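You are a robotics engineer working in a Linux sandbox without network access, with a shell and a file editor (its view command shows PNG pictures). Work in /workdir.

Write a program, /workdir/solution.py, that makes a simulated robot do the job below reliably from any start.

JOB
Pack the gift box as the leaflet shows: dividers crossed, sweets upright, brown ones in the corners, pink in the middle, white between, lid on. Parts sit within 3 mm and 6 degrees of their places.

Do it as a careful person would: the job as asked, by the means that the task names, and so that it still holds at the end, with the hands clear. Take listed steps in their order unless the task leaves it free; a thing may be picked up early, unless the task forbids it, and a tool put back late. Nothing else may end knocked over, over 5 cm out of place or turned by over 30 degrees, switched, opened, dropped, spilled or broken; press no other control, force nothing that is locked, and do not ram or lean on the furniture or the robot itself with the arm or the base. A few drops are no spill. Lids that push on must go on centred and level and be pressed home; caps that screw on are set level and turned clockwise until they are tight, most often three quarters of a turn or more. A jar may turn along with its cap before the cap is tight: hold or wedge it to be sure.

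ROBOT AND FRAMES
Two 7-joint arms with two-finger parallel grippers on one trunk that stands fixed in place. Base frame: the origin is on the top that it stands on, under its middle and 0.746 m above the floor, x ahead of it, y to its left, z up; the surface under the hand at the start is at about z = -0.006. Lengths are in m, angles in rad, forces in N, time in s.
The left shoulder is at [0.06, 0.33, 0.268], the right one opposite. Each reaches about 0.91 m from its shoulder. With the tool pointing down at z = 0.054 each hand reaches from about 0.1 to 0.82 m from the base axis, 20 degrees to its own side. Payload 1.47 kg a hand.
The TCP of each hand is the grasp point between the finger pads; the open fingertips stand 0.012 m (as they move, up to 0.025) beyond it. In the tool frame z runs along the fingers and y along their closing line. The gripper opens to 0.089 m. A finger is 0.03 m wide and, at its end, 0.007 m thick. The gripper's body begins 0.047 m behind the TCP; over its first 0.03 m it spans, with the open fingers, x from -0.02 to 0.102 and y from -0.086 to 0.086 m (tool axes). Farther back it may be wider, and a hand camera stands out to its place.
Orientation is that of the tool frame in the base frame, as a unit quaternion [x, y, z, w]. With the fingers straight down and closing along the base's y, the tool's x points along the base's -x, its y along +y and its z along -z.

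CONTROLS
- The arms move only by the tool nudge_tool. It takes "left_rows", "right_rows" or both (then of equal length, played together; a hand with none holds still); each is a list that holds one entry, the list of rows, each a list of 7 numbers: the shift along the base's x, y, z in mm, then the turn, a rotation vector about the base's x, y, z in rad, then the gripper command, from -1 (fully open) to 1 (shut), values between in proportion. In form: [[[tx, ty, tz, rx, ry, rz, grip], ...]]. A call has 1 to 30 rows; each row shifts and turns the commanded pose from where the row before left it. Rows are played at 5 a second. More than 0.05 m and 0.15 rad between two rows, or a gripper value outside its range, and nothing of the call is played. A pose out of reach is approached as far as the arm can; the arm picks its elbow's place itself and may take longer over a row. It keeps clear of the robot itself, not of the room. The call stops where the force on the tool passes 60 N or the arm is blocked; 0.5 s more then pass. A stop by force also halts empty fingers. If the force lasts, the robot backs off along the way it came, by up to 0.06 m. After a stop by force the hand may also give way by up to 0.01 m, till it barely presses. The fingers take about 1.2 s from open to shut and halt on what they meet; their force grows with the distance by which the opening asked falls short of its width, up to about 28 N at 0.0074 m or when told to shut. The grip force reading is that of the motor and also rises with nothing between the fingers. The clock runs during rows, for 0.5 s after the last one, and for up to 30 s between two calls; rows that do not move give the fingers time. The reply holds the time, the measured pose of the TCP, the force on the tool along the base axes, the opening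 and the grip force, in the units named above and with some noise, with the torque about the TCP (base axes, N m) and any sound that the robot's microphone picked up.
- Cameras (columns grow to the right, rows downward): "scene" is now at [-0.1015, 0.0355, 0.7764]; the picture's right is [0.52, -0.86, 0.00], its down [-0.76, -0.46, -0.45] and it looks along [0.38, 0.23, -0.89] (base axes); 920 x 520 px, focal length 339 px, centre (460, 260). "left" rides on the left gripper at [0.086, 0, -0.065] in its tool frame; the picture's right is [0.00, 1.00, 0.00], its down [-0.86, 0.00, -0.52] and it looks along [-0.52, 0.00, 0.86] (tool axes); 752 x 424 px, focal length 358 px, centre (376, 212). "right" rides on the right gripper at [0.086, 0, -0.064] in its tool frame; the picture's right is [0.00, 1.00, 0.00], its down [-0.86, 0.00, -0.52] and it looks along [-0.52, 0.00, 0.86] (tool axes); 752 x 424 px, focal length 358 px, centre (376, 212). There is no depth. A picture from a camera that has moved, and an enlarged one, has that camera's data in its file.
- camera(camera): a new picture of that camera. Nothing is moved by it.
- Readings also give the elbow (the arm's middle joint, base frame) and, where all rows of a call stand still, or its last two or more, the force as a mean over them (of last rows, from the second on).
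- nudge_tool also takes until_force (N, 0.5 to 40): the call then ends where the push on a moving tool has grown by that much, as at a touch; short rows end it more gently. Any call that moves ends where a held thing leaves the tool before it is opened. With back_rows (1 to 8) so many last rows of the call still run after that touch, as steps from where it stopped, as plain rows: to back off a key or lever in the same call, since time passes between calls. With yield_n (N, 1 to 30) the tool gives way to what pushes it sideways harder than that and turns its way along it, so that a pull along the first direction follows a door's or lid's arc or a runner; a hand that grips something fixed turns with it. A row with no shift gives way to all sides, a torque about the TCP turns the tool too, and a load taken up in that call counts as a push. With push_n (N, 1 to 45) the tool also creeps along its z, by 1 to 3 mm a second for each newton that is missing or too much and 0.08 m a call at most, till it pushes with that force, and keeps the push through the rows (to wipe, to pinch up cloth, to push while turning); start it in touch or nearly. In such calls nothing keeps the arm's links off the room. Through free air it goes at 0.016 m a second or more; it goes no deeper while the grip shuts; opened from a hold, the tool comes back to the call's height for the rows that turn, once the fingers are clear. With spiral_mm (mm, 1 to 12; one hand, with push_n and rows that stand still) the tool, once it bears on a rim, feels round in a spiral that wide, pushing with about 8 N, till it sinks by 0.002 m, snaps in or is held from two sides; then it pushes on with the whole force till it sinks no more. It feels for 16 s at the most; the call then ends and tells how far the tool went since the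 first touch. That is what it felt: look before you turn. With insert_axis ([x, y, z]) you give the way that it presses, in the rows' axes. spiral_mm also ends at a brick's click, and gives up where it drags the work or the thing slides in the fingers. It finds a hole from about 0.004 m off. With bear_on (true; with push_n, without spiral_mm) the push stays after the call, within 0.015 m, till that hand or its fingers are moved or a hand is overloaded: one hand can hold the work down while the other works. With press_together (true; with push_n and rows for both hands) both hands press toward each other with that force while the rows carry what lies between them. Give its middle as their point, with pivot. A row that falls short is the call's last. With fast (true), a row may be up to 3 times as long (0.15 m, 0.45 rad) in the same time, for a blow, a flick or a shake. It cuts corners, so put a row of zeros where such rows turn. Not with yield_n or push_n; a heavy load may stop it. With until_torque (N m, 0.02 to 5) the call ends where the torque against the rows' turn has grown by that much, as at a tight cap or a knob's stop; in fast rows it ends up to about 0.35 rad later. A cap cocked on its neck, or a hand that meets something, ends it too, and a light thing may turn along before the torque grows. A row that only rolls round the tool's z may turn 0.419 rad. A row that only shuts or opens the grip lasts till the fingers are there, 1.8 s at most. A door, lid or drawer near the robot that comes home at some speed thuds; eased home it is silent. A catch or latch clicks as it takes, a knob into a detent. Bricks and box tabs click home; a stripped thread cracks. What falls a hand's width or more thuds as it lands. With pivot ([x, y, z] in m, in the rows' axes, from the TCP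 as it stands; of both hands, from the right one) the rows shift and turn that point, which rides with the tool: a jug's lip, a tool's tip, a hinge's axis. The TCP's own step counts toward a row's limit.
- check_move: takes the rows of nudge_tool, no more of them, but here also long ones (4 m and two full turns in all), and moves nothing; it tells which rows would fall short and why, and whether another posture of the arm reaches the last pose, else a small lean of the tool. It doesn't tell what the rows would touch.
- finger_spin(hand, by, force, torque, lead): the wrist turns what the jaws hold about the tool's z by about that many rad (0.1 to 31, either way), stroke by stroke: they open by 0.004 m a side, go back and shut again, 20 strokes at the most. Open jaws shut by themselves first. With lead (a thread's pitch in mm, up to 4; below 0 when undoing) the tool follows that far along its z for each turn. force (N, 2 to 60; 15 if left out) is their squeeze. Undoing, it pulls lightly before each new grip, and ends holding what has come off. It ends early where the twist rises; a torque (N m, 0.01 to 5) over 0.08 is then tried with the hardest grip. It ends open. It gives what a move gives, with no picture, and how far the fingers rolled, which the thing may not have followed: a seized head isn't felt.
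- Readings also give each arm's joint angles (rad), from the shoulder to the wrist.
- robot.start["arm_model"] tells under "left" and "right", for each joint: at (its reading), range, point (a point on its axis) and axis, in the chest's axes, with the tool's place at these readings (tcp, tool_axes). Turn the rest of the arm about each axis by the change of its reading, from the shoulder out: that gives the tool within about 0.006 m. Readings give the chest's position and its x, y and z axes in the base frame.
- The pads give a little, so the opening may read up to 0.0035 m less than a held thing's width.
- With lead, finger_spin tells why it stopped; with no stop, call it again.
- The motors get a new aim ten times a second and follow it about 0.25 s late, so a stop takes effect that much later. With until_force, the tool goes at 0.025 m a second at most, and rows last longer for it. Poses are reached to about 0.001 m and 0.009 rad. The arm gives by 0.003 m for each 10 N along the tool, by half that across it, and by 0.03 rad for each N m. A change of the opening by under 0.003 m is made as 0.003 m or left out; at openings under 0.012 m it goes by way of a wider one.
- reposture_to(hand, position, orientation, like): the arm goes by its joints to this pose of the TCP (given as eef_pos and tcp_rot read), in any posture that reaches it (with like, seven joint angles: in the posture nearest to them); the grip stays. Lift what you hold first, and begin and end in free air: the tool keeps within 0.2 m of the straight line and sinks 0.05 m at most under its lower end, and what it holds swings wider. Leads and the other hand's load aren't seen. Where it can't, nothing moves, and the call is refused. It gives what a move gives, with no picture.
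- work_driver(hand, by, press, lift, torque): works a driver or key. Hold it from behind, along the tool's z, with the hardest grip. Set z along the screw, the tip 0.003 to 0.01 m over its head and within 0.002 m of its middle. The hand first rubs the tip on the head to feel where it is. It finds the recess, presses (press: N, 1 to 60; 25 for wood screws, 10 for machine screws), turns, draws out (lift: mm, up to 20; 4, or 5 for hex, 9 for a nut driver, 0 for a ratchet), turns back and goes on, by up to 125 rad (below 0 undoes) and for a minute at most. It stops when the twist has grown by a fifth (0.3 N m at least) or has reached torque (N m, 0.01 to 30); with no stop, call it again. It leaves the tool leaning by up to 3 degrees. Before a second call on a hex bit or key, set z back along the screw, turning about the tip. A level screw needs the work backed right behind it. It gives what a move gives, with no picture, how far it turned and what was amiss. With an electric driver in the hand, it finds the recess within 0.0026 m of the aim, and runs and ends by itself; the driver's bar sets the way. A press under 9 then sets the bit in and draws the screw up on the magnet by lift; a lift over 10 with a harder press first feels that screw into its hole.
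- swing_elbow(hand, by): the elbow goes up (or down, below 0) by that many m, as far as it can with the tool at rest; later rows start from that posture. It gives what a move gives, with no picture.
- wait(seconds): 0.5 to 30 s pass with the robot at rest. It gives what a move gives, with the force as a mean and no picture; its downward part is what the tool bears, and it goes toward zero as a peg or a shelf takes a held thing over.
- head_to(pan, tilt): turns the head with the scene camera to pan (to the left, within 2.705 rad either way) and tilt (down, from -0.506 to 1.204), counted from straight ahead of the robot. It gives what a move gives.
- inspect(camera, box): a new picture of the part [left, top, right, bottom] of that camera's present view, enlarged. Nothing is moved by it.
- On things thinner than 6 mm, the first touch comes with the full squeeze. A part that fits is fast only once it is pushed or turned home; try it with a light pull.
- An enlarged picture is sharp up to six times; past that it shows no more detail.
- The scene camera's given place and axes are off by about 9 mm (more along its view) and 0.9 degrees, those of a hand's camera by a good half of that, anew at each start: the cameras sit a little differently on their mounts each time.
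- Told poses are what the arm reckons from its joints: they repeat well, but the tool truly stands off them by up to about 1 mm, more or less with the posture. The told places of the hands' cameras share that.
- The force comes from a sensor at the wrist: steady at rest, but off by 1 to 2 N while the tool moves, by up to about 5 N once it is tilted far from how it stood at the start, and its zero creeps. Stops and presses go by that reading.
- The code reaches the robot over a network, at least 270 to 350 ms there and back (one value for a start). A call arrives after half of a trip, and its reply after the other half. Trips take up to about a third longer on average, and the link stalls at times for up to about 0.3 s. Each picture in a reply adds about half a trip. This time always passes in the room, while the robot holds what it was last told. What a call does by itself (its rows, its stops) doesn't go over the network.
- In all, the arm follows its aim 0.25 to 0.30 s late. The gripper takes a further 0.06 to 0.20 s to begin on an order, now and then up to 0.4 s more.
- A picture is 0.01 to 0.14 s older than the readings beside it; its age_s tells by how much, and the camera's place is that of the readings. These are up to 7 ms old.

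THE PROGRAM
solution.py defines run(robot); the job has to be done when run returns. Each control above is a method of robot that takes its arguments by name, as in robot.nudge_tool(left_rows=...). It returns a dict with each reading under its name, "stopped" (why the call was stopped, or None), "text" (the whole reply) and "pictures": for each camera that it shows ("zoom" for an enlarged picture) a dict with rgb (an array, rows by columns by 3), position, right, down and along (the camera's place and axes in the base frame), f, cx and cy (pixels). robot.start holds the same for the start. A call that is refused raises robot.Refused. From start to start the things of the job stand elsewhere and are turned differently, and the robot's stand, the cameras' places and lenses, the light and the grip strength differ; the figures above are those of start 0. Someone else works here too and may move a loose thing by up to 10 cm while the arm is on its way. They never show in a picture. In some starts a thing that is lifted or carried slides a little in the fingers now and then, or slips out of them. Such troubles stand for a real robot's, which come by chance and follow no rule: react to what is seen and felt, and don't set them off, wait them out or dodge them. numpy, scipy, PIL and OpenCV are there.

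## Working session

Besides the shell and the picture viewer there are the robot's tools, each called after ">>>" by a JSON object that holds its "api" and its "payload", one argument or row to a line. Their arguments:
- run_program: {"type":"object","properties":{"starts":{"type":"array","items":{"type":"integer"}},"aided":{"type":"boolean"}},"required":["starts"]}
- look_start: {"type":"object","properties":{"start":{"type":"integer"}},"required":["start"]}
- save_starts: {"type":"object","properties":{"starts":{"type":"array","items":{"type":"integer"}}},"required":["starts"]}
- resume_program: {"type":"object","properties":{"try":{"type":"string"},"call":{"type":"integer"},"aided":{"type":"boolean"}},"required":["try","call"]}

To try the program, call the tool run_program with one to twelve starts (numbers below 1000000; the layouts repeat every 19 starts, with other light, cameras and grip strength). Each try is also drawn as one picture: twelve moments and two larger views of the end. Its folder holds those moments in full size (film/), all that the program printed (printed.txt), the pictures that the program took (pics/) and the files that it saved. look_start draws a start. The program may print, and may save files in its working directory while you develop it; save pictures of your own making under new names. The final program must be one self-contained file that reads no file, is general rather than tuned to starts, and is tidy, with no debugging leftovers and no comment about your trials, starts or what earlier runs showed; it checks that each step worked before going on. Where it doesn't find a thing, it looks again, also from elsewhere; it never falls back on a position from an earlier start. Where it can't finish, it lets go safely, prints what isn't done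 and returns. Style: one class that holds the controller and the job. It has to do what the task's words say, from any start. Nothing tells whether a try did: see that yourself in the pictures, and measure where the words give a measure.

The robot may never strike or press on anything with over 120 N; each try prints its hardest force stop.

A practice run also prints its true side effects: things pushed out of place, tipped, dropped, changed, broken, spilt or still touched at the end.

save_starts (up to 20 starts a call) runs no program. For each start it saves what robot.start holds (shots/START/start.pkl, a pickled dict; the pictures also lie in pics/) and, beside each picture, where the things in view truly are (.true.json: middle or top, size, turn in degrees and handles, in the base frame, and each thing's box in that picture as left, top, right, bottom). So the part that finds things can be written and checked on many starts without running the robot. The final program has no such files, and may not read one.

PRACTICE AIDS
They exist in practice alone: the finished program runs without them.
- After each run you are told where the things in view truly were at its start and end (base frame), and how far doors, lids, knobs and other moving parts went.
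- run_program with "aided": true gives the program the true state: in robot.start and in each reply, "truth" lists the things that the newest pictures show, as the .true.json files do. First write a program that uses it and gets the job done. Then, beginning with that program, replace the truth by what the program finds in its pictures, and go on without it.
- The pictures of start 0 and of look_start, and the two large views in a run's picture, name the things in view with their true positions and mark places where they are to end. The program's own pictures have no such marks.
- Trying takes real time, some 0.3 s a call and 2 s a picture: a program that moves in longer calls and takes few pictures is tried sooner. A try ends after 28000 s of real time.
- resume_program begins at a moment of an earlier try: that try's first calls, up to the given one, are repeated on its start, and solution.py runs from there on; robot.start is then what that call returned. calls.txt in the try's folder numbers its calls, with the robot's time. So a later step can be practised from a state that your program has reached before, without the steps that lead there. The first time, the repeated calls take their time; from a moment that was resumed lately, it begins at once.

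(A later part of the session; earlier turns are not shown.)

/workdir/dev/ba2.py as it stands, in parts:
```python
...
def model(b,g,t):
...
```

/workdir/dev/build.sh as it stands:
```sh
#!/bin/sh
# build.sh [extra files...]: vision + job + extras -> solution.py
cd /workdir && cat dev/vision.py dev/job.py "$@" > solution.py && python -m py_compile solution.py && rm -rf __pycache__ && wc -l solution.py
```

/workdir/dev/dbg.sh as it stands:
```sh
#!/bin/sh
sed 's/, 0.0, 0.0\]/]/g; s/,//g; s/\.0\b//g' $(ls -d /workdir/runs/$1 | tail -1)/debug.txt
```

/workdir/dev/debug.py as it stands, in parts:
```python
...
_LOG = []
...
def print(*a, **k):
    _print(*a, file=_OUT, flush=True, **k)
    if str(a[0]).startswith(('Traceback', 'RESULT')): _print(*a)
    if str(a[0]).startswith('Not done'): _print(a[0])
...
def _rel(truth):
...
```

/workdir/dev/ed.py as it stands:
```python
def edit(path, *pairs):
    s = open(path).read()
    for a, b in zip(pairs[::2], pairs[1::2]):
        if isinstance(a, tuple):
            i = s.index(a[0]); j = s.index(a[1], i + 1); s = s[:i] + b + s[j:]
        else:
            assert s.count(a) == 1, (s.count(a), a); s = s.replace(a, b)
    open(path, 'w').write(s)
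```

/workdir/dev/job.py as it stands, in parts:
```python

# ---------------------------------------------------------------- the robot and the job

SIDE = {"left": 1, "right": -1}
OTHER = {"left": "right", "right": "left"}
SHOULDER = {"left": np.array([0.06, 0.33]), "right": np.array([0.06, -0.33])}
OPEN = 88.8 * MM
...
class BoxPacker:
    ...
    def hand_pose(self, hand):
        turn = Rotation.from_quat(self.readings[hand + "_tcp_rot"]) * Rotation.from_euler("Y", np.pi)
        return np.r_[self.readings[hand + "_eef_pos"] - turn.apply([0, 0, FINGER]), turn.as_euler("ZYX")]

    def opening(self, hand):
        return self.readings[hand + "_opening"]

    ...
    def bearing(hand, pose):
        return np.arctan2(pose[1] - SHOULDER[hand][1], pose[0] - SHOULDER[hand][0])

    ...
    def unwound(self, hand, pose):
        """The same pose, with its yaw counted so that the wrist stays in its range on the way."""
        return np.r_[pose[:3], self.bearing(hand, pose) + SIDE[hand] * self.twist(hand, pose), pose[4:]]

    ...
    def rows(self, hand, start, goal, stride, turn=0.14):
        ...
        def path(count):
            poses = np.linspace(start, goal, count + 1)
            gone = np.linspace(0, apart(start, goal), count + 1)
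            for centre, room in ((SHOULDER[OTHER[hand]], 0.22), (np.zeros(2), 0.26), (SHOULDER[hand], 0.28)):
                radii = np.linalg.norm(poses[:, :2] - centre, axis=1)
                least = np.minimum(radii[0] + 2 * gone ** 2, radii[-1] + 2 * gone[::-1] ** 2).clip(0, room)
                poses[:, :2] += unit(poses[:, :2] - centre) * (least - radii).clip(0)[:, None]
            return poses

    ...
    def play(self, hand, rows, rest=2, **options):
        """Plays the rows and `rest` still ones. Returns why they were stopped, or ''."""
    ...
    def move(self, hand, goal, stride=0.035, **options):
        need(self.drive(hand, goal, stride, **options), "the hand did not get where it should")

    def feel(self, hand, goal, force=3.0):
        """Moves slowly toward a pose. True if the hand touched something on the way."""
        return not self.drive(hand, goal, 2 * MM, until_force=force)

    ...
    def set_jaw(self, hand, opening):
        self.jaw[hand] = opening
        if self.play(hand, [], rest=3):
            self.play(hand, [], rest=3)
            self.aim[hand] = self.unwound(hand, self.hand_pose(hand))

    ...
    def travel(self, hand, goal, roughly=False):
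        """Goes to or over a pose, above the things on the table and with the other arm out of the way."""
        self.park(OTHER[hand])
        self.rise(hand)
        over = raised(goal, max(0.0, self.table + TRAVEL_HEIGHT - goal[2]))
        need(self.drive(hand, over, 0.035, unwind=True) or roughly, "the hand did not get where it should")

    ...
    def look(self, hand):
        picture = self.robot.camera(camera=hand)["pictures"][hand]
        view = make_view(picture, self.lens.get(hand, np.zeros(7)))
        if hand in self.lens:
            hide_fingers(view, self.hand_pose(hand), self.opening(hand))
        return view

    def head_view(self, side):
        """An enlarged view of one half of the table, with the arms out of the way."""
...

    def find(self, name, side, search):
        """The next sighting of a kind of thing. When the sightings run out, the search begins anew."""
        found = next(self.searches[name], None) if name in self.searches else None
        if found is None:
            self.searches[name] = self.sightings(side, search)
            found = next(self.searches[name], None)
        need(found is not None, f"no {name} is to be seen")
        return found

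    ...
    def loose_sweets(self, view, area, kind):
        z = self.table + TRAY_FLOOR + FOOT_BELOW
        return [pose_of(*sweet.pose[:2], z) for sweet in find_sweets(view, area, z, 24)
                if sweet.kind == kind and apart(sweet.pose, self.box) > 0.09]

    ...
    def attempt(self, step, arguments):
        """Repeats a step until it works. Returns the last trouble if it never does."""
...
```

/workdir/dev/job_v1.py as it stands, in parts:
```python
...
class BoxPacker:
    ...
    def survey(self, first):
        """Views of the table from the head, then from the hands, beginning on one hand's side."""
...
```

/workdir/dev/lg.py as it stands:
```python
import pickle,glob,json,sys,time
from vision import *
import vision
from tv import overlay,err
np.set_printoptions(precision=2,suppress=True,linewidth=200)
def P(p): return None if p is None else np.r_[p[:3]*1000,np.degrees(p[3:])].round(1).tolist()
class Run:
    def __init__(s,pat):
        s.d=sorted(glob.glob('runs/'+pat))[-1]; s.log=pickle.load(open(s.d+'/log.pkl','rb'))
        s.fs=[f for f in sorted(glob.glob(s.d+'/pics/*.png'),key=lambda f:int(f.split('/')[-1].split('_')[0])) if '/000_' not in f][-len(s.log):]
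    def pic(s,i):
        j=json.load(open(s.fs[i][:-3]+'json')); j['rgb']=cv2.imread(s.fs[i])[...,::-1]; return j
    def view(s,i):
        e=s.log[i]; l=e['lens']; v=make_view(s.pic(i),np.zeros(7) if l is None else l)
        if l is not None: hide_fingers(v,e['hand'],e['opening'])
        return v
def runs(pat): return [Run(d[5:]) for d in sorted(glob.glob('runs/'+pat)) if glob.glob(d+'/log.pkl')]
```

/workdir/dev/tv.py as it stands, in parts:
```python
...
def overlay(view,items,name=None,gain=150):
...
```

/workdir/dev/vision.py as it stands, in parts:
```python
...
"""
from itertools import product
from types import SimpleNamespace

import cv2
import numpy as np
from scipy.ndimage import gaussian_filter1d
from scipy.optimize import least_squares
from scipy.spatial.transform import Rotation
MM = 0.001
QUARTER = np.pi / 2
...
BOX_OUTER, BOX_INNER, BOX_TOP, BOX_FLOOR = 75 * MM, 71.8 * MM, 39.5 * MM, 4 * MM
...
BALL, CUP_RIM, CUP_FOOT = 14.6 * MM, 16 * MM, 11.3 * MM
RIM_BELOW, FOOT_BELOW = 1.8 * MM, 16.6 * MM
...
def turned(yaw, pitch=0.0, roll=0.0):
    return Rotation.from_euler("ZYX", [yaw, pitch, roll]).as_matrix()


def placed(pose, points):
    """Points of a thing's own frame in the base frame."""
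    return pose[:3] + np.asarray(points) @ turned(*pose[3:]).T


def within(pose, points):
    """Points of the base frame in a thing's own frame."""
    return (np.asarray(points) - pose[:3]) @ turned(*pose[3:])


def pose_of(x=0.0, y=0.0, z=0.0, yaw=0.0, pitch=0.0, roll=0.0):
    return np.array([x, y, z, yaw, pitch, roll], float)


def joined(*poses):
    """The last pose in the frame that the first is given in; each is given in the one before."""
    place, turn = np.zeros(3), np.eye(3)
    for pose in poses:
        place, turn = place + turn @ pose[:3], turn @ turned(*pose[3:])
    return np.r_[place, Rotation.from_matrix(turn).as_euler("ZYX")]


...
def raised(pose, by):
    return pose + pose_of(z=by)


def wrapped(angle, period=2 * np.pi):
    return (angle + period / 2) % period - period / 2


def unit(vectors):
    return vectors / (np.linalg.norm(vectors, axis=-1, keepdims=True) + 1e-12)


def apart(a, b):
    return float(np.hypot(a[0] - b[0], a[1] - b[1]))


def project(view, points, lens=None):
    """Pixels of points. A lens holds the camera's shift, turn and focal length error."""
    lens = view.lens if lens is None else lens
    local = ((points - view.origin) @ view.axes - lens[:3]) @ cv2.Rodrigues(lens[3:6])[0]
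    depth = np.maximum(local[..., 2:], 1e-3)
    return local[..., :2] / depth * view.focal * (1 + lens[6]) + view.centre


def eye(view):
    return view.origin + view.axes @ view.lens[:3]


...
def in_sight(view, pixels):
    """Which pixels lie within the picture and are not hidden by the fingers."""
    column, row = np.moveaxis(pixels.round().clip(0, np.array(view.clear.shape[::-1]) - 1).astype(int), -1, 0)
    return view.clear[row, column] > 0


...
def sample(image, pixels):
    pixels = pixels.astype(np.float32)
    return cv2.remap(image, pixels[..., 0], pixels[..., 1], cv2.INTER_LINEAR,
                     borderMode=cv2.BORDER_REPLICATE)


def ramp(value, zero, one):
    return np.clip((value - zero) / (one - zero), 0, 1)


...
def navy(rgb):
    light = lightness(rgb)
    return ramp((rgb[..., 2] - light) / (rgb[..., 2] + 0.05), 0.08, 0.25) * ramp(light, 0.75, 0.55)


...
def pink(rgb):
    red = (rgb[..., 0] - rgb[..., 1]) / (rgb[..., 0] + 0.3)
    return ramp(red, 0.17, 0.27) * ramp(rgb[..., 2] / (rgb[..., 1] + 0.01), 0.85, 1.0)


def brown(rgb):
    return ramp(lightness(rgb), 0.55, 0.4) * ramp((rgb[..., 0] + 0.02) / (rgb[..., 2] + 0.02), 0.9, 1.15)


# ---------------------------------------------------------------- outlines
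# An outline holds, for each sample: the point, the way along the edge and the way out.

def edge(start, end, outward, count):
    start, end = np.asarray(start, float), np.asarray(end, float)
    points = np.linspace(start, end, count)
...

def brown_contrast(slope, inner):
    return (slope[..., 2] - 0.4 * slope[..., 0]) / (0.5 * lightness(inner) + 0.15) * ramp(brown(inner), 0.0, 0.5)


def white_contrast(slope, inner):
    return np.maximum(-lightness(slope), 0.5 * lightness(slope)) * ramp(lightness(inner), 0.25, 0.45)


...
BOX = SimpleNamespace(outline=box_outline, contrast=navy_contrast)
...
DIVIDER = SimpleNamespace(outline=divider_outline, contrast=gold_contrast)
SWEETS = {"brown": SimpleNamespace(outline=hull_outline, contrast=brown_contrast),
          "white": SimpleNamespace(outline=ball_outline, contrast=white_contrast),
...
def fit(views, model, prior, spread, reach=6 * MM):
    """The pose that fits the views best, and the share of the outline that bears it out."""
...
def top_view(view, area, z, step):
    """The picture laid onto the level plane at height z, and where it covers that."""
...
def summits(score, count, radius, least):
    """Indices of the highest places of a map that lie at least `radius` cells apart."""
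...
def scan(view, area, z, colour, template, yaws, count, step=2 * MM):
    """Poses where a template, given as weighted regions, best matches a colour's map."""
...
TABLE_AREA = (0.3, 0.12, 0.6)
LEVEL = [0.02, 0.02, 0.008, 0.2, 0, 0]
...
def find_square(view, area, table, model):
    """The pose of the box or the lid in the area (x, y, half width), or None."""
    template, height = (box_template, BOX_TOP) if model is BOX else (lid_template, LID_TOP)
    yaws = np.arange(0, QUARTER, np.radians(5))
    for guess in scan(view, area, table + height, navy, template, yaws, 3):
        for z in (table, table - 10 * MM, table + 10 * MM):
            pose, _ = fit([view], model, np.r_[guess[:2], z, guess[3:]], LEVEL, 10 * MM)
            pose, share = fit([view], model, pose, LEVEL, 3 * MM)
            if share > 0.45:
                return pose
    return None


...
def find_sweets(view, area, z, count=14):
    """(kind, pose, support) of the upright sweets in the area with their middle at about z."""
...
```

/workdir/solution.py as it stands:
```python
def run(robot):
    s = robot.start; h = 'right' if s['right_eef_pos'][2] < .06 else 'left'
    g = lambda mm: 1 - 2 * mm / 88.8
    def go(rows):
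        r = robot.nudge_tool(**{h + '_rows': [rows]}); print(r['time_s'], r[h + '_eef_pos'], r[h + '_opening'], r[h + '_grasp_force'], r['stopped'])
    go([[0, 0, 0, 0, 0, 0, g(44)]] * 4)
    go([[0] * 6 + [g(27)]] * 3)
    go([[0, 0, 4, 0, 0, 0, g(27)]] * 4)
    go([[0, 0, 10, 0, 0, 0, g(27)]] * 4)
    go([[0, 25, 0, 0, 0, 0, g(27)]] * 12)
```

```bash
cd /workdir
cat > dev/q2.py <<'E'
from lg import *
r=Run('046_start52')
for i in (2,5,10):
    v=r.view(i); e=r.log[i]; print([t for t in e['truth'] if t['name']=='gift box'])
    for g in scan(v,(*e['box'][:2],.25),e['table']+BOX_TOP,navy,box_template,np.arange(0,QUARTER,np.radians(5)),3):
        for z in (-.005,.005,-.015):
            p,_=fit([v],BOX,np.r_[g[:2],z,g[3:]],LEVEL,.01); p,s=fit([v],BOX,p,LEVEL,.003); q,s2=fit([v],BOX,p,[.02,.02,.008,.2,.02,.02],.003); print(P(g),P(p),round(s,2),P(q),round(s2,2))
E
python dev/q2.py
```

```text
[]
[327.0, -14.4, 34.5, 85.0, 0.0, 0.0] [332.4, -12.4, -7.5, 85.9, 0.0, 0.0] 0.29 [336.6, -12.8, -8.0, 86.7, -3.6, 1.4] 0.29
[327.0, -14.4, 34.5, 85.0, 0.0, 0.0] [332.4, -12.4, -7.5, 85.9, 0.0, 0.0] 0.29 [336.4, -12.9, -7.9, 86.8, -3.8, 1.5] 0.31
[327.0, -14.4, 34.5, 85.0, 0.0, 0.0] [333.4, -11.8, -8.4, 85.9, 0.0, 0.0] 0.26 [337.3, -12.2, -9.0, 86.7, -3.3, 1.2] 0.31
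[349.0, 121.6, 34.5, 0.0, 0.0, 0.0] [348.1, 121.8, -7.4, 1.7, 0.0, 0.0] 0.07 [348.5, 123.6, -10.8, 1.8, -0.3, 0.2] 0.04
[349.0, 121.6, 34.5, 0.0, 0.0, 0.0] [357.3, 147.2, -27.0, -4.1, 0.0, 0.0] 0.39 [357.2, 147.1, -26.9, -4.0, 0.1, 0.0] 0.39
[349.0, 121.6, 34.5, 0.0, 0.0, 0.0] [349.3, 125.3, -20.6, 2.3, 0.0, 0.0] 0.08 [349.0, 126.5, -18.9, 1.6, 0.7, 0.2] 0.09
[291.0, -12.4, 34.5, 85.0, 0.0, 0.0] [298.5, -9.6, -8.0, 85.9, 0.0, 0.0] 0.2 [304.0, -10.9, -7.4, 85.8, -3.7, -0.2] 0.33
[291.0, -12.4, 34.5, 85.0, 0.0, 0.0] [309.8, -13.2, -3.9, 85.9, 0.0, 0.0] 0.2 [310.5, -12.8, -5.3, 86.8, -4.5, 1.6] 0.33
[291.0, -12.4, 34.5, 85.0, 0.0, 0.0] [281.6, -9.0, -7.2, 86.0, 0.0, 0.0] 0.21 [284.0, -9.6, -7.2, 86.1, -3.8, 0.2] 0.31
[]
[327.2, -14.3, 34.5, 85.0, 0.0, 0.0] [338.2, -9.3, -12.3, 86.0, 0.0, 0.0] 0.29 [338.2, -9.3, -12.7, 85.9, -1.7, -0.2] 0.33
[327.2, -14.3, 34.5, 85.0, 0.0, 0.0] [338.2, -9.3, -12.3, 86.0, 0.0, 0.0] 0.29 [338.2, -9.3, -12.7, 85.9, -1.7, -0.2] 0.33
[327.2, -14.3, 34.5, 85.0, 0.0, 0.0] [338.2, -9.3, -12.3, 86.0, 0.0, 0.0] 0.29 [338.2, -9.3, -12.7, 85.9, -1.7, -0.2] 0.33
[349.2, 123.7, 34.5, 0.0, 0.0, 0.0] [353.6, 142.4, -21.9, -1.8, 0.0, 0.0] 0.16 [354.1, 143.7, -23.0, -2.1, 0.4, 0.2] 0.17
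[349.2, 123.7, 34.5, 0.0, 0.0, 0.0] [357.8, 147.2, -26.7, -4.0, 0.0, 0.0] 0.39 [357.7, 147.0, -26.3, -4.0, 0.1, 0.1] 0.39
[349.2, 123.7, 34.5, 0.0, 0.0, 0.0] [348.9, 125.3, -19.2, 1.4, 0.0, 0.0] 0.08 [349.3, 125.5, -19.3, 1.2, -0.7, 0.4] 0.09
[289.2, -12.3, 34.5, 85.0, 0.0, 0.0] [291.7, -9.6, -7.2, 85.9, 0.0, 0.0] 0.21 [294.1, -10.6, -6.7, 86.1, -3.9, 0.4] 0.31
[289.2, -12.3, 34.5, 85.0, 0.0, 0.0] [301.2, -12.5, -3.9, 85.9, 0.0, 0.0] 0.19 [303.8, -12.1, -5.7, 86.3, -4.4, 0.6] 0.34
[289.2, -12.3, 34.5, 85.0, 0.0, 0.0] [283.1, -9.2, -7.0, 87.6, 0.0, 0.0] 0.15 [287.0, -9.8, -7.2, 86.3, -3.8, 0.7] 0.31
[]
[327.3, -14.4, 34.5, 85.0, 0.0, 0.0] [333.0, -12.3, -7.7, 86.0, 0.0, 0.0] 0.31 [337.2, -11.3, -10.1, 86.4, -2.6, 0.7] 0.36
[327.3, -14.4, 34.5, 85.0, 0.0, 0.0] [333.0, -12.2, -7.7, 86.0, 0.0, 0.0] 0.31 [337.2, -11.3, -10.0, 86.4, -2.6, 0.7] 0.37
[327.3, -14.4, 34.5, 85.0, 0.0, 0.0] [339.7, -8.8, -13.4, 86.0, 0.0, 0.0] 0.39 [341.4, -8.3, -14.5, 86.1, -0.9, 0.2] 0.44
[347.3, 119.6, 34.5, 0.0, 0.0, 0.0] [348.8, 124.9, -13.0, 0.6, 0.0, 0.0] 0.04 [348.8, 126.1, -16.9, 1.0, 0.1, 0.2] 0.06
[347.3, 119.6, 34.5, 0.0, 0.0, 0.0] [354.5, 131.8, -4.2, -4.1, 0.0, 0.0] 0.23 [356.1, 132.3, -4.8, -4.9, -1.2, 0.1] 0.25
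[347.3, 119.6, 34.5, 0.0, 0.0, 0.0] [348.8, 125.4, -18.3, 0.6, 0.0, 0.0] 0.08 [348.6, 125.0, -17.3, 1.0, -0.5, 1.5] 0.1
[291.3, -12.4, 34.5, 85.0, 0.0, 0.0] [306.7, -10.5, -7.5, 86.0, 0.0, 0.0] 0.23 [309.4, -11.9, -6.6, 86.1, -3.9, 0.3] 0.35
[291.3, -12.4, 34.5, 85.0, 0.0, 0.0] [306.0, -12.1, -5.2, 86.0, 0.0, 0.0] 0.18 [308.0, -11.6, -6.9, 85.9, -4.0, -0.1] 0.33
[291.3, -12.4, 34.5, 85.0, 0.0, 0.0] [282.5, -8.7, -7.7, 86.0, 0.0, 0.0] 0.2 [283.9, -10.3, -6.3, 86.3, -4.0, 0.6] 0.32
```

```bash
cd /workdir && dev/dbg.sh 046_start52 | grep lens; cat > dev/q2.py <<'E'
from lg import *
r=Run('046_start52')
v=r.view(2); e=r.log[2]; print(P(e['box']),P(e['hand']))
a=overlay(v,[(BOX,pose_of(.3324,-.0124,-.0075,1.5))])[...,::-1]
b=np.dstack([(navy(cv2.GaussianBlur(v.rgb,(0,0),1.5))*255).astype(np.uint8)]*3)
cv2.imwrite('pics/m.png',np.hstack([a,b]))
E
python dev/q2.py
```

```text
    lens [-1.5 2.2 -11.8 -0 -0.6 0.7] 0.0017 [340.8 -9 -7.1 85.1] True
    lens [6.5 -0.9 8 -0.1 0.2 -0.3] -0.0023 [340.6 -8.9 -6.9 85.4] True
[345.0, -6.4, -5.0, -4.0, 0.0, 0.0] [342.6, -30.3, 78.8, -4.2, -0.0, 0.0]
```

View /workdir/pics/m.png

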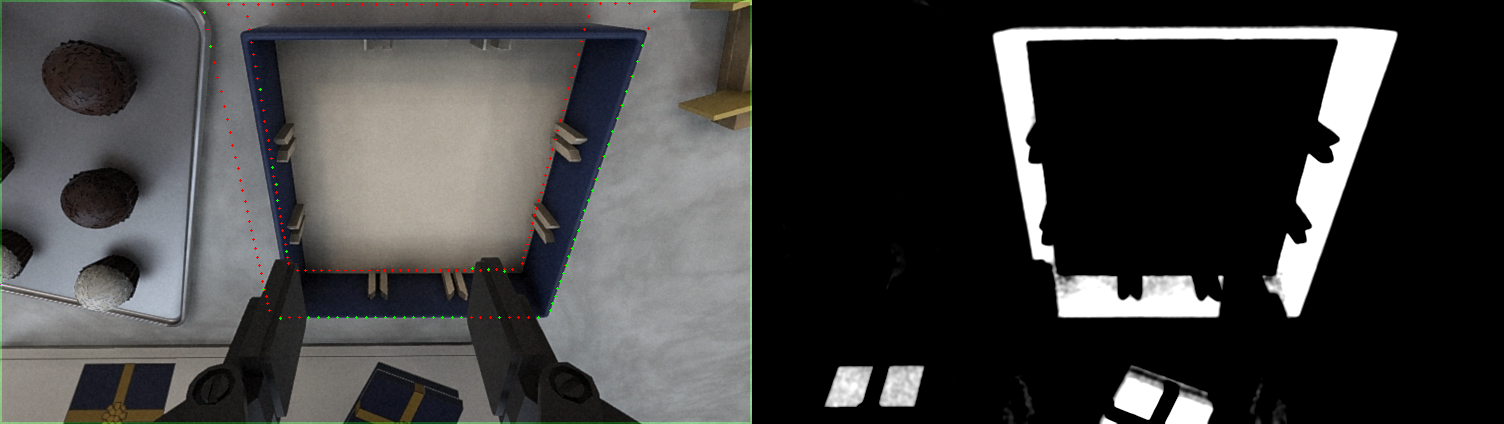

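```bash
cd /workdir && cp dev/vision.py dev/vision_v2.py && cp dev/job.py dev/job_v2.py && cat > dev/e1.py <<'E'
from ed import edit
edit('dev/vision.py',
'from itertools import product\n', 'from collections import Counter\nfrom functools import cache\nfrom itertools import product\n',
'import numpy as np\n', 'import numpy as np\nfrom numpy.lib.stride_tricks import sliding_window_view\n',
('def brown(rgb):', '\n\n# ------'), '''def brown(rgb):
    red, green, blue = np.moveaxis(np.log(rgb + 0.03), -1, 0)
    reddish = ramp(red + 0.4 * blue - 1.4 * green, 0.03, 0.11)
    return reddish * ramp(rgb[..., 1], 0.5, 0.4) * (1 - navy(rgb)) * (1 - pink(rgb))


def white(rgb):
    return ramp(rgb.max(-1) / (rgb.min(-1) + 0.01), 1.45, 1.2) * ramp(rgb[..., 1], 0.3, 0.55)
''',
('def brown_contrast', '\n\ndef white_contrast'), '''def brown_contrast(slope, inner):
    return np.maximum(slope @ [-4, 0, 4], slope @ [-3.2, 8, -3.2]) * ramp(brown(inner), 0.0, 0.5)
''',
('SWEETS = {', '\n\n# ------'), '''# The worth of a ball's colour tells how rare that colour is elsewhere.
SWEETS = {"brown": SimpleNamespace(outline=hull_outline, contrast=brown_contrast, colour=brown, worth=1.0),
          "white": SimpleNamespace(outline=ball_outline, contrast=white_contrast, colour=white, worth=0.1),
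          "pink": SimpleNamespace(outline=ball_outline, contrast=pink_contrast, colour=pink, worth=1.0)}
''',
'''    for guess in scan(view, area, table + height, navy, template, yaws, 3):
        for z in (table, table - 10 * MM, table + 10 * MM):
''', '''    for z in (table, table - 12 * MM, table + 12 * MM):
        for guess in scan(view, area, z + height, navy, template, yaws, 3):
''')
open('dev/vision.py','a').write('''

# ---------------------------------------------------------------- sweets that may have fallen

GRAIN = 1.5 * MM
# The ways a sweet may lie, with its axis spread evenly from straight up to straight down.
LIES = [pose_of(yaw=wrapped(2.4 * k), pitch=np.arccos(up)) for k, up in enumerate(np.linspace(1, -1, 300))]
AXES = np.array([placed(lie, [0, 0, 1]) for lie in LIES])


@cache
def sweet_drawings():
    """Where a sweet that is seen from above shows its ball and where its cup, for each lie."""
    def rings(*sizes):
        return [[radius * np.cos(a), radius * np.sin(a), z] for radius, z in sizes for a in np.arange(0, 6.3, 0.2)]

    parts = [rings(*((BALL * np.cos(a), BALL * np.sin(a)) for a in np.arange(-0.1, 1.6, 0.2))),
             rings((CUP_RIM, -RIM_BELOW), (CUP_FOOT, -FOOT_BELOW))]
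    drawings = []
    for lie in LIES:
        image = np.zeros((145, 145, 2), np.float32)
        for part in (1, 0) if lie[4] < QUARTER else (0, 1):
            points = placed(lie, parts[part])
            pixels = 72 + 5 * points[:, 1::-1] / GRAIN / (1 - points[:, 2:] / 0.16)
            cv2.fillConvexPoly(image, cv2.convexHull(pixels.round().astype(np.int32)), (1 - part, part))
        drawings.append(cv2.resize(image, (29, 29), interpolation=cv2.INTER_AREA))
    return np.reshape(drawings, (len(LIES), -1, 2)).T.copy()


def likeness(view, centres):
    """How well a view bears out a sweet, for each kind, centre and lie."""
    middle = centres.mean(0)
    sight = eye(view) - middle
    facing = pose_of(*middle, np.arctan2(sight[1], sight[0]), np.arccos(unit(sight)[2]))
    pixels = project(view, placed(facing, np.stack(np.mgrid[-34:35, -34:35, :1], -1)[:, :, 0] * GRAIN))
    rgb, shown = sample(cv2.GaussianBlur(view.rgb, (0, 0), 1.0), pixels), in_sight(view, pixels)

    def rated(model, drawing):
        votes = (((1 + model.worth) * model.colour(rgb) - 1) * shown).astype(np.float32)
        return sliding_window_view(votes, (29, 29)).reshape(41 * 41, -1) @ drawing

    balls, cups = sweet_drawings()
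    scores = rated(SWEETS["brown"], cups) + np.array([rated(model, balls) for model in SWEETS.values()])
    local = within(facing, centres)
    shifts = (local[:, :2] / (1 - local[:, 2:] / np.linalg.norm(sight)) / GRAIN).round().clip(-20, 20)
    lies = (AXES @ turned(*facing[3:]) @ AXES.T).argmax(1)
    return scores[:, :, lies][:, (shifts.astype(int) + 20) @ [41, 1]] / (balls + cups)[:, 0].sum()


def find_fallen(views, area, z):
    """The sweets in the area, however they lie, with their middle at about z or perched higher."""
    guesses = []
    for view in views:
        top = top_view(view, area, z, 2 * MM)
        blobs = cv2.GaussianBlur((brown(top.rgb) + pink(top.rgb)) * top.covered, (0, 0), 4)
        guesses += [(view, top.points[at]) for at in summits(blobs, 24, 12, 0.35)]
        guesses += [(view, sweet.pose[:3]) for sweet in find_sweets(view, area, z) if sweet.kind == "white"]
    steps = np.mgrid[-9:10:1.5, -9:10:1.5, -10:27:2].reshape(3, -1).T * MM
    found = []
    for view, guess in guesses:
        ray = eye(view) - guess
        centres = guess + steps * [1, 1, 0] + steps[:, 2:] * ray / ray[2]
        scores = np.mean([likeness(other, centres) for other in views], axis=0)
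        kind, centre, lie = np.unravel_index(scores.argmax(), scores.shape)
        found.append(SimpleNamespace(kind=list(SWEETS)[kind], pose=LIES[lie] + pose_of(*centres[centre]),
                                     share=scores.max(), up=scores[:, :, 0].max()))
    kept = []
    for sweet in sorted(found, key=lambda sweet: -sweet.share):
        if sweet.share > 0 and all(np.linalg.norm((sweet.pose - other.pose)[:3]) > 0.025 for other in kept):
            kept.append(sweet)
    return kept
''')
edit('dev/job.py',
'radii[0] + 2 * gone ** 2, radii[-1] + 2 * gone[::-1] ** 2', 'radii[0] + 10 * gone ** 2, radii[-1] + 10 * gone[::-1] ** 2',
'''    def find(self, name''', '''    def survey(self, spot, height):
        """Views of a spot from three sides."""
        hand = min(SIDE, key=lambda hand: abs(apart(spot, SHOULDER[hand]) - 0.42) + 0.1 * (hand in self.parked))
        self.jaw[hand] = OPEN
        views = []
        for twist in (3.9, 2.2, 0.5):
            over = pose_of(*spot[:2], self.table + height, self.bearing(hand, spot) + SIDE[hand] * twist)
            self.travel(hand, joined(over, pose_of(-25 * MM)), roughly=True)
            views.append(self.look(hand))
        return views

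    def find(self, name''')
E
python dev/e1.py && cat > dev/x2.py <<'E'
def _drop(j, h, k, p, to):
    j.jaw[h] = .044; j.travel(h, p)
    p = min(j.loose_sweets(j.look(h), (*p[:2], .055), k), key=lambda q: apart(p, q))
    j.travel(h, p); j.feel(h, raised(p, -.002)); j.set_jaw(h, .027)
    to = pose_of(*to[:2], j.table + .062)
    j.travel(h, to + pose_of(y=-.07)); j.move(h, to + pose_of(y=-.07))
    rows = j.rows(h, j.aim[h], to + pose_of(y=.05), .0201)
    for r in rows[2:]: r[6] = 0.0
    j.jaw[h] = .0444; j.play(h, rows); j.aim[h] = j.unwound(h, j.hand_pose(h))
def _main(j):
    j.robot.head_to(pan=0.0, tilt=1.1)
    for hand in SIDE: j.move(hand, np.r_[0.35, j.aim[hand][1], 0.28, j.aim[hand][3:]])
    for name, step, a in list(j.steps())[:6]: j.attempt(step, a)
    rng = np.random.default_rng(int(abs(j.box[0]) * 1e7)); h = 'right'
    v = j.head_view(h); S = [(k, p) for k in SWEETS for p in j.loose_sweets(v, TABLE_AREA, k)]
    S.sort(key=lambda s: -s[1][1]); mid = np.mean([p for k, p in S], 0)
    for n, (k, p) in enumerate(S):
        try:
            if p[1] < -.27: continue
            _drop(j, h, k, p, joined(j.box, pose_of(*rng.uniform(-.06, .06, 2))) if n % 3 == 0 else (mid + pose_of(rng.uniform(-.07, .07), rng.uniform(0, .05)) if n > 2 else j.box + pose_of(-.12, -.05 * n)))
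        except Exception as e: print('skip', e)
    j.head_view('left'); j.head_view('right')
    T = {tuple(t['centre']): t for e in _LOG[-2:] for t in e['truth'] if t['name'].endswith('sweet')}
    print('RESULT', len(S), _rel(_LOG[-1]['truth']))
    for t in T.values():
        p = pose_of(*t['centre'])
        if apart(p, j.box) > .09: j.survey(p, .075)
    j.survey(j.box, .11)
E
dev/build.sh dev/debug.py dev/x2.py
```

```text
1288 solution.py
```

>>> {"api": "run_program", "payload": {
  "starts": [20,22,28,32,33,37],
  "aided": true
}}

```text
start 20: the program ran to its end; ended at 705 s after 316 calls; force stops 0; side effects: none; picture: runs/055_start20/film.png
truly, at the start (base frame, m): 
truly, at the end (base frame, m): gift box middle [0.364, 0.045, 0.016], turned -5.0 degrees; gold divider middle [0.34, 0.047, 0.011], turned -95.0 degrees; gold divider middle [0.388, 0.043, 0.011], turned -95.0 degrees; gold divider middle [0.366, 0.069, 0.011], turned 175.0 degrees; gold divider middle [0.363, 0.021, 0.011], turned 175.0 degrees; chocolate sweet middle [0.416, -0.006, 0.015], turned 125.0 degrees; chocolate sweet middle [0.188, -0.178, 0.015], turned -175.0 degrees; chocolate sweet middle [0.183, -0.24, 0.015], turned -128.0 degrees; chocolate sweet middle [0.258, -0.022, 0.011], turned -66.0 degrees; coconut sweet middle [0.273, -0.164, 0.015], turned -36.0 degrees; coconut sweet middle [0.224, -0.181, 0.016], turned -67.0 degrees; coconut sweet middle [0.205, -0.148, 0.015], turned 31.0 degrees; coconut sweet middle [0.292, -0.219, 0.015], turned 101.0 degrees; strawberry sweet middle [0.31, -0.255, 0.015], turned 154.0 degrees; gift box lid middle [0.464, 0.441, 0.016], turned 77.0 degrees; slotted board middle [0.258, 0.245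, 0.003], turned -94.0 degrees
RESULT 9 divi 0.1 z4; divi 0.1 z4; divi 0.1 z4 t180; divi 1.1 z4 t180; choc 8.4 z4; coco@[0.224, -0.181, 0.016] t73!; coco@[0.205, -0.148, 0.015] t123!

start 22: the program ran to its end; ended at 577 s after 259 calls; force stops 0; side effects: none; picture: runs/055_start22/film.png
truly, at the start (base frame, m): 
truly, at the end (base frame, m): gift box middle [0.365, 0.003, 0.018], turned 101.0 degrees; gold divider middle [0.341, -0.002, 0.013], turned -79.0 degrees; gold divider middle [0.388, 0.008, 0.013], turned -79.0 degrees; gold divider middle [0.36, 0.027, 0.013], turned -169.0 degrees; gold divider middle [0.369, -0.021, 0.013], turned -169.0 degrees; chocolate sweet middle [0.37, 0.007, 0.018], turned 130.0 degrees; chocolate sweet middle [0.418, 0.021, 0.017], turned -165.0 degrees; chocolate sweet middle [0.419, -0.036, 0.018], turned -176.0 degrees; chocolate sweet middle [0.254, -0.01, 0.014], turned -14.0 degrees; coconut sweet middle [0.445, -0.176, 0.018], turned -33.0 degrees; coconut sweet middle [0.384, -0.296, 0.018], turned 10.0 degrees; coconut sweet middle [0.237, -0.127, 0.014], turned 29.0 degrees; coconut sweet middle [0.421, -0.198, 0.018], turned 131.0 degrees; strawberry sweet middle [0.447, -0.307, 0.018], turned 151.0 degrees; slotted board middle [0.336, 0.214, 0.006], turned -90.0 degrees; steel sweet tray middle [0.395, -0.233, 0.002], turned -100.0 degrees
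RESULT 9 divi 0.6 z4; divi 0.7 z4; divi 0.6 z4 t180; divi 0.7 z4 t180; choc 6.4 z4; choc 10.6 z-6 t122; choc 2.5 z-5 t103; choc@[0.254, -0.01, 0.014] t73!; coco@[0.421, -0.198, 0.018] t73!

start 28: the program ran to its end; ended at 640 s after 277 calls; force stops 0; side effects: none; picture: runs/055_start28/film.png
truly, at the start (base frame, m): 
truly, at the end (base frame, m): gift box middle [0.306, 0.019, 0.013], turned -74.0 degrees; gold divider middle [0.283, 0.013, 0.008], turned -74.0 degrees; gold divider middle [0.33, 0.026, 0.008], turned -74.0 degrees; gold divider middle [0.3, 0.042, 0.008], turned -164.0 degrees; gold divider middle [0.313, -0.004, 0.008], turned -165.0 degrees; chocolate sweet middle [0.3, 0.065, 0.013], turned 97.0 degrees; chocolate sweet middle [0.247, 0.057, 0.013], turned -35.0 degrees; chocolate sweet middle [0.215, -0.272, 0.013], turned -136.0 degrees; chocolate sweet middle [0.211, -0.078, 0.009], turned -114.0 degrees; coconut sweet middle [0.254, -0.263, 0.013], turned 30.0 degrees; coconut sweet middle [0.282, -0.283, 0.013], turned 7.0 degrees; coconut sweet middle [0.435, -0.089, 0.009], turned -132.0 degrees; coconut sweet middle [0.309, -0.231, 0.013], turned -76.0 degrees; strawberry sweet middle [0.344, -0.296, 0.013], turned 149.0 degrees; gift box lid middle [0.352, 0.472, 0.014], turned -59.0 degrees; steel sweet tray middle [0.294, -0.22, -0.003], turned -102.0 degrees
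RESULT 9 divi 0.6 z4; divi 1.0 z4; divi 0.6 z4 t180; divi 0.4 z4 t180; choc 7.2 z-4 t103; choc 5.1 z-6 t103; coco@[0.254, -0.263, 0.013] t73!; coco@[0.435, -0.089, 0.009] t73!; coco@[0.309, -0.231, 0.013] t150!

start 32: the program ran to its end; ended at 611 s after 259 calls; force stops 0; side effects: none; picture: runs/055_start32/film.png
truly, at the start (base frame, m): 
truly, at the end (base frame, m): gift box middle [0.388, -0.037, 0.015], turned 97.0 degrees; gold divider middle [0.364, -0.039, 0.01], turned -83.0 degrees; gold divider middle [0.412, -0.034, 0.01], turned -83.0 degrees; gold divider middle [0.385, -0.013, 0.01], turned 7.0 degrees; gold divider middle [0.391, -0.06, 0.01], turned 7.0 degrees; chocolate sweet middle [0.247, -0.121, 0.011], turned -29.0 degrees; chocolate sweet middle [0.414, -0.262, 0.015], turned -133.0 degrees; chocolate sweet middle [0.329, -0.338, 0.015], turned -113.0 degrees; chocolate sweet middle [0.222, -0.102, 0.011], turned -128.0 degrees; coconut sweet middle [0.427, -0.198, 0.015], turned 115.0 degrees; coconut sweet middle [0.392, -0.329, 0.015], turned 28.0 degrees; coconut sweet middle [0.386, -0.032, 0.015], turned 104.0 degrees; coconut sweet middle [0.4, -0.076, 0.014], turned 79.0 degrees; strawberry sweet middle [0.456, -0.321, 0.015], turned 169.0 degrees; gift box lid middle [0.234, 0.38, 0.016], turned -86.0 degrees; steel sweet tray middle [0.384, -0.266, -0.001], turned -82.0 degrees
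RESULT 9 divi 0.9 z4; divi 0.2 z4; divi 0.2 z4 t180; divi 0.8 z4 t180; choc@[0.246, -0.124, 0.011] t103!; choc@[0.414, -0.262, 0.015] t73!; choc@[0.222, -0.102, 0.011] t150!; coco@[0.427, -0.198, 0.015] t73!; coco 5.4 z-3 t103; coco 10.6 z-7 t123

start 33: the program ran to its end; ended at 706 s after 288 calls; force stops 0; side effects: none; picture: runs/055_start33/film.png
truly, at the start (base frame, m): 
truly, at the end (base frame, m): gift box middle [0.34, -0.009, 0.013], turned -95.0 degrees; gold divider middle [0.364, -0.011, 0.008], turned -95.0 degrees; gold divider middle [0.317, -0.007, 0.008], turned -95.0 degrees; gold divider middle [0.343, 0.015, 0.008], turned -5.0 degrees; gold divider middle [0.339, -0.033, 0.008], turned -5.0 degrees; chocolate sweet middle [0.294, 0.002, 0.012], turned 128.0 degrees; chocolate sweet middle [0.322, -0.026, 0.034], turned 158.0 degrees; chocolate sweet middle [0.283, -0.045, 0.013], turned 134.0 degrees; chocolate sweet middle [0.143, -0.073, 0.008], turned -110.0 degrees; coconut sweet middle [0.299, -0.252, 0.012], turned -35.0 degrees; coconut sweet middle [0.283, -0.299, 0.012], turned -3.0 degrees; coconut sweet middle [0.132, -0.106, 0.008], turned 46.0 degrees; coconut sweet middle [0.263, -0.093, 0.016], turned 45.0 degrees; strawberry sweet middle [0.342, -0.324, 0.012], turned 138.0 degrees; gift box lid middle [0.302, 0.385, 0.013], turned 142.0 degrees; slotted board middle [0.23, 0.173, 0.0], turned -78.0 degrees
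RESULT trouble pack_divider [True] call 57 it is not where it was seen
RESULT trouble pack_divider [False] call 124 it is not where it was seen
RESULT 9 divi 0.1 z4; divi 0.9 z4; divi 0.9 z4 t180; divi 1.1 z4 t179; choc 7.1 z4; choc 24.8 z26; choc 9.1 z-5 t82; coco@[0.263, -0.093, 0.016] t70!

start 37: the program ran to its end; ended at 667 s after 284 calls; force stops 0; side effects: none; picture: runs/055_start37/film.png
truly, at the start (base frame, m): 
truly, at the end (base frame, m): gift box middle [0.335, 0.047, 0.019], turned -76.0 degrees; gold divider middle [0.311, 0.041, 0.014], turned -76.0 degrees; gold divider middle [0.358, 0.053, 0.014], turned -76.0 degrees; gold divider middle [0.329, 0.07, 0.014], turned -166.0 degrees; gold divider middle [0.34, 0.024, 0.014], turned -166.0 degrees; chocolate sweet middle [0.349, 0.002, 0.018], turned 117.0 degrees; chocolate sweet middle [0.402, 0.006, 0.018], turned -92.0 degrees; chocolate sweet middle [0.387, 0.066, 0.018], turned 118.0 degrees; chocolate sweet middle [0.2, 0.046, 0.014], turned -105.0 degrees; coconut sweet middle [0.251, -0.258, 0.019], turned -157.0 degrees; coconut sweet middle [0.403, -0.268, 0.014], turned -54.0 degrees; coconut sweet middle [0.244, -0.085, 0.018], turned -99.0 degrees; coconut sweet middle [0.376, -0.206, 0.02], turned 89.0 degrees; strawberry sweet middle [0.314, -0.284, 0.018], turned 144.0 degrees; gift box lid middle [0.511, 0.436, 0.019], turned -163.0 degrees; slotted board middle [0.267, 0.242, 0.006], turned -94.0 degrees
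RESULT 9 divi 0.7 z4; divi 0.3 z4; divi 0.3 z4 t177; divi 0.9 z4 t180; choc 2.9 z4; choc 10.7 z-3 t120; choc 9.2 z-4 t150; coco@[0.251, -0.258, 0.019] t73!; coco@[0.244, -0.085, 0.018] t180!; coco@[0.376, -0.206, 0.02] t12!
```

```bash
cd /workdir && cat > dev/tf.py <<'E'
from lg import *
def report(tag,F,T,area,quiet=False):
    out=[]; F=list(F)
    for t in T:
        c=np.array(t['centre'])
        s=min(F,key=lambda s:apart(s.pose,c),default=None)
        far=apart(c,area)>area[2]-.02
        if s is None or apart(s.pose,c)>.016:
            if not far: out.append('MISSED %s t%d'%(t['name'][:3],t['tilt']))
            continue
        F=[x for x in F if x is not s]
        bad=s.kind!=dict(cho='brown',coc='white',str='pink')[t['name'][:3]] or abs(np.degrees(s.pose[4])-t['tilt'])>25
        if not far and (bad or not quiet): out.append('%s%s%d>%s%d %s %.2f/%.2f'%('!!' if bad else '',t['name'][:3],t['tilt'],s.kind[0],np.degrees(s.pose[4]),((s.pose[:3]-c)*1000).round().astype(int),s.share,getattr(s,'up',0)))
    print(tag,'; '.join(out),*['FALSE %s%d %s %.2f'%(s.kind[0],np.degrees(s.pose[4]),(s.pose[:3]*1000).astype(int),s.share) for s in F])
for r in runs(sys.argv[1]):
    I=[i for i,e in enumerate(r.log) if e['where']=='survey']; z=r.log[-1]['table']+.021
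    T=list({tuple(np.round(t['centre'],2)):t for e in r.log[I[0]:] for t in e['truth'] if t['name'].endswith('sweet')}.values())
    for i in I[::3]:
        c=placed(r.log[i+1]['hand'],[.025,0,0]); box=i==I[-3]; area=(*c[:2],.11 if box else .04)
        t0=time.time(); F=find_fallen([r.view(i+k) for k in range(3)],area,z); report('%s %d %s %.0fs'%(r.d[14:],i,'BOX' if box else '',time.time()-t0),F,T,area)
    t0=time.time(); F=find_fallen([r.view(I[0]-1)],TABLE_AREA,z); report('%s HEAD %.0fs'%(r.d[14:],time.time()-t0),F,T,TABLE_AREA,True)
E
python dev/tf.py '055_*'
```

```text
20 41  2s !!cho0>b89 [ 2  2 -3] 0.96/0.90 FALSE w123 [ 213 -166    6] 0.66
20 44  1s cho0>b0 [1 0 1] 0.77/0.77
20 47  0s cho0>b13 [0 0 1] 0.61/0.60
20 50  1s coc0>w0 [1 0 2] 0.06/0.06 FALSE w134 [ 208 -172    5] 0.57
20 53  1s MISSED coc t73
20 56  1s !!coc123>w95 [0 6 3] 0.55/0.37
20 59  1s coc0>w0 [ 1 -1  2] 0.04/0.04
20 62  1s str0>p0 [1 0 1] 0.67/0.67
20 65 BOX 1s cho0>b16 [0 0 1] 0.66/0.65
20 HEAD 1s !!cho0>b139 [ 5 -6 -9] 0.97/0.92; !!cho0>w146 [-10   0  15] 0.82/0.56; !!cho0>b38 [ 3 -4 -5] 0.79/0.79; MISSED coc t73; MISSED coc t123 FALSE b112 [ 205 -173    6] 1.03 FALSE w92 [ 209 -169   31] 0.70
22 39  1s !!cho73>b112 [-1 -5 -1] 0.83/0.81
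22 42  1s coc0>w11 [2 1 4] 0.01/0.00 FALSE w48 [ 412 -195   45] 0.01
22 45  0s coc0>w0 [ 1 -1  3] 0.04/0.04
22 48  0s MISSED coc t0
22 51  1s coc73>w75 [2 1 3] 0.23/-0.15
22 54  0s str0>p6 [1 0 3] 0.64/0.63
22 57 BOX 2s cho0>b0 [-1  0  3] 0.79/0.79; !!cho122>b61 [ 0 -5  6] 0.87/0.84; cho103>b103 [0 1 3] 0.90/0.83
22 HEAD 1s MISSED cho t0; !!cho122>b91 [-3 15 -8] 0.99/0.93; MISSED cho t103; MISSED cho t73; MISSED coc t0; MISSED coc t0; MISSED coc t0; MISSED coc t73; MISSED str t0 FALSE b123 [415 -16   9] 0.97 FALSE b145 [363  24   9] 0.96 FALSE b152 [244   4   9] 0.95 FALSE p0 [ 441 -289    9] 0.71 FALSE b154 [382  34  37] 0.53 FALSE w80 [ 401 -175   31] 0.43 FALSE w80 [ 415 -180    9] 0.43 FALSE w0 [ 441 -158    9] 0.05 FALSE w11 [ 378 -278    9] 0.02
28 39  1s !!cho0>b40 [ 0 -2 -1] 0.79/0.79 FALSE w85 [ 231 -280   40] 0.24
28 42  0s cho0>b6 [-1  1  1] 0.63/0.62
28 45  1s coc73>w71 [-1  1  1] 0.30/-0.08
28 48  1s coc0>w0 [0 0 2] 0.01/0.01
28 51  0s coc73>w64 [1 3 2] 0.32/-0.05
28 54  1s !!coc150>b9 [0 2 5] 0.74/0.73
28 57  0s str0>p13 [-1  0  1] 0.57/0.56
28 60 BOX 1s !!cho103>b30 [-1 -1  3] 0.92/0.87; !!cho103>b54 [5 2 5] 0.84/0.80
28 HEAD 1s MISSED coc t73; !!coc150>b34 [ 2  4 -9] 0.86/0.83 FALSE w64 [417 -78  26] 0.51 FALSE b97 [268  64  28] 0.42
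32 38  1s cho103>b86 [ 0 -1  1] 0.90/0.85
32 41  0s !!cho73>b6 [-2  0  1] 0.82/0.81
32 44  0s cho0>b11 [ 0  1 -1] 0.75/0.74
32 47  1s !!cho150>b91 [0 0 1] 0.89/0.81
32 50  0s coc73>w62 [-3  0  2] 0.35/-0.03
32 53  0s coc0>w6 [0 1 2] 0.01/0.01
32 56  0s str0>p13 [-1  0  1] 0.57/0.56
32 59 BOX 1s coc103>w110 [2 1 1] 0.41/0.25; coc123>w123 [1 0 2] 0.46/0.39
32 HEAD 1s MISSED cho t73; MISSED cho t0; MISSED coc t73; MISSED coc t0; MISSED coc t103; MISSED coc t123; MISSED str t0 FALSE b170 [ 428 -253    5] 1.00 FALSE b36 [418 -64   5] 0.91 FALSE b0 [ 347 -333    5] 0.90 FALSE p0 [ 478 -317    5] 0.78 FALSE w125 [411 -17   5] 0.31 FALSE w76 [ 422 -179   41] 0.21 FALSE w79 [ 445 -186   15] 0.11 FALSE w0 [ 412 -324    6] 0.09
33 45  1s cho0>b6 [-2  2  2] 0.61/0.60
33 48  0s MISSED coc t0
33 51  0s MISSED coc t0
33 54  1s MISSED coc t0 FALSE w88 [142 -92   2] 0.13
33 57  1s coc70>w68 [-1  1  2] 0.28/-0.13
33 60  0s str0>p6 [-1  0  2] 0.57/0.57
33 63 BOX 2s !!cho0>b46 [3 0 2] 0.77/0.76; !!cho0>b155 [ 1  1 -2] 1.02/0.97; cho82>b71 [ 0 -1  1] 0.83/0.79 FALSE w68 [ 272 -118   14] 0.02
33 HEAD 1s MISSED cho t0; MISSED cho t0; MISSED cho t82; !!cho0>w57 [ 2 -7 25] 0.10/0.01; MISSED coc t0; MISSED coc t0; MISSED coc t0; MISSED coc t70; MISSED str t0 FALSE b109 [355 -12   4] 0.99 FALSE b93 [313  12   4] 0.87 FALSE b17 [157 -60   4] 0.77 FALSE b85 [305 -35   4] 0.72 FALSE p9 [ 357 -311    4] 0.66 FALSE w68 [281 -79   4] 0.25 FALSE b132 [553 -14  18] 0.03 FALSE w0 [ 299 -285    3] 0.03 FALSE w0 [ 315 -239    3] 0.02
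37 40  0s cho0>b6 [-1  1  2] 0.54/0.51
37 43  0s coc73>w63 [-2  1  2] 0.11/-0.14
37 46  0s MISSED coc t0
37 49  0s !!coc180>b22 [-1  1  8] 0.74/0.72
37 52  0s MISSED coc t12
37 55  0s str0>p0 [-2  2  4] 0.51/0.51
37 58 BOX 1s cho0>b16 [-1  1  6] 0.55/0.53; !!cho120>b34 [-1  3  6] 0.79/0.76; !!cho150>b13 [-3  1  8] 0.74/0.71
37 HEAD 1s !!cho0>b148 [13  7 -8] 0.94/0.91; MISSED cho t120; MISSED cho t150; !!cho0>b36 [ 8  9 -4] 0.75/0.74; MISSED coc t0; !!coc180>b33 [13  6 -8] 0.89/0.89; MISSED coc t12 FALSE b124 [417  13   9] 1.03 FALSE b155 [402  75   9] 1.00
```

```bash
cd /workdir && cat > dev/mkres.py <<'E'
# mkres.py RUN[:CALL]... -> dev/res.py holding the job's state at these moments (for resume_program)
from lg import *
S={}
for a in sys.argv[1:]:
    pat,_,call=a.partition(':')
    for r in runs(pat):
        calls=[l.split() for l in open(r.d+'/calls.txt') if l[0].isdigit()]
        n=int(call) if call else max(int(c[0]) for c in calls if c[3]=='nudge_tool')
        L=[e for e in r.log if e['n']<=n+1]; lens={e['cam']:e['lens'].tolist() for e in L if e['lens'] is not None}
        st=[e['state'] for e in L if 'state' in e]
        T=list({tuple(np.round(t['centre'],2)):t['centre'] for e in r.log if e['where']=='survey' for t in e['truth'] or [] if t['name'].endswith('sweet')}.values())
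        S[float([c for c in calls if int(c[0])==n][0][1])]=dict(lens=lens,box=L[-1]['box'].tolist(),table=float(L[-1]['table']),T=T,state=st[-1] if st else None)
        print(r.d,n)
open('dev/res.py','w').write('''
_STATES = %r
def _resume(j):
    s = _STATES[min(_STATES, key=lambda t: abs(t - j.readings['time_s']))]
    j.lens = {k: np.array(v) for k, v in s['lens'].items()}; j.box = np.array(s['box']); j.table = s['table']; j.box_lost = False
    for h in SIDE: j.jaw[h] = j.opening(h); j.aim[h] = j.unwound(h, j.hand_pose(h))
    j.robot.start['pictures'] = j.robot.r.camera(camera='scene')['pictures']
    if s['state']: vars(j).update(pickle.loads(s['state']))
    return s
''' % S)
E
python dev/mkres.py '055_*' && cat > dev/x3.py <<'E'
def _main(j):
    s = _resume(j)
    def survey(hand, spot):
        view = j.look(hand); c = project(view, spot[:3]); half = np.array([125, 70.5]); c = c.clip(half, [752, 424] - half)
        j.robot.inspect(camera=hand, box=np.r_[c - half, c + half].astype(int).tolist())
    for c in s['T']:
        spot = pose_of(*c); hand = 'right' if apart(spot, SHOULDER['right']) > .2 else 'left'; j.jaw[hand] = OPEN
        for twist in (2.4, 0.6):
            over = pose_of(*spot[:2], j.table + .075, j.bearing(hand, spot) + SIDE[hand] * twist)
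            j.travel(hand, over, roughly=True); survey(hand, spot)
E
dev/build.sh dev/debug.py dev/res.py dev/x3.py
```

```text
runs/055_start20 315
runs/055_start22 258
runs/055_start28 276
runs/055_start32 258
runs/055_start33 287
runs/055_start37 283
1279 solution.py
```

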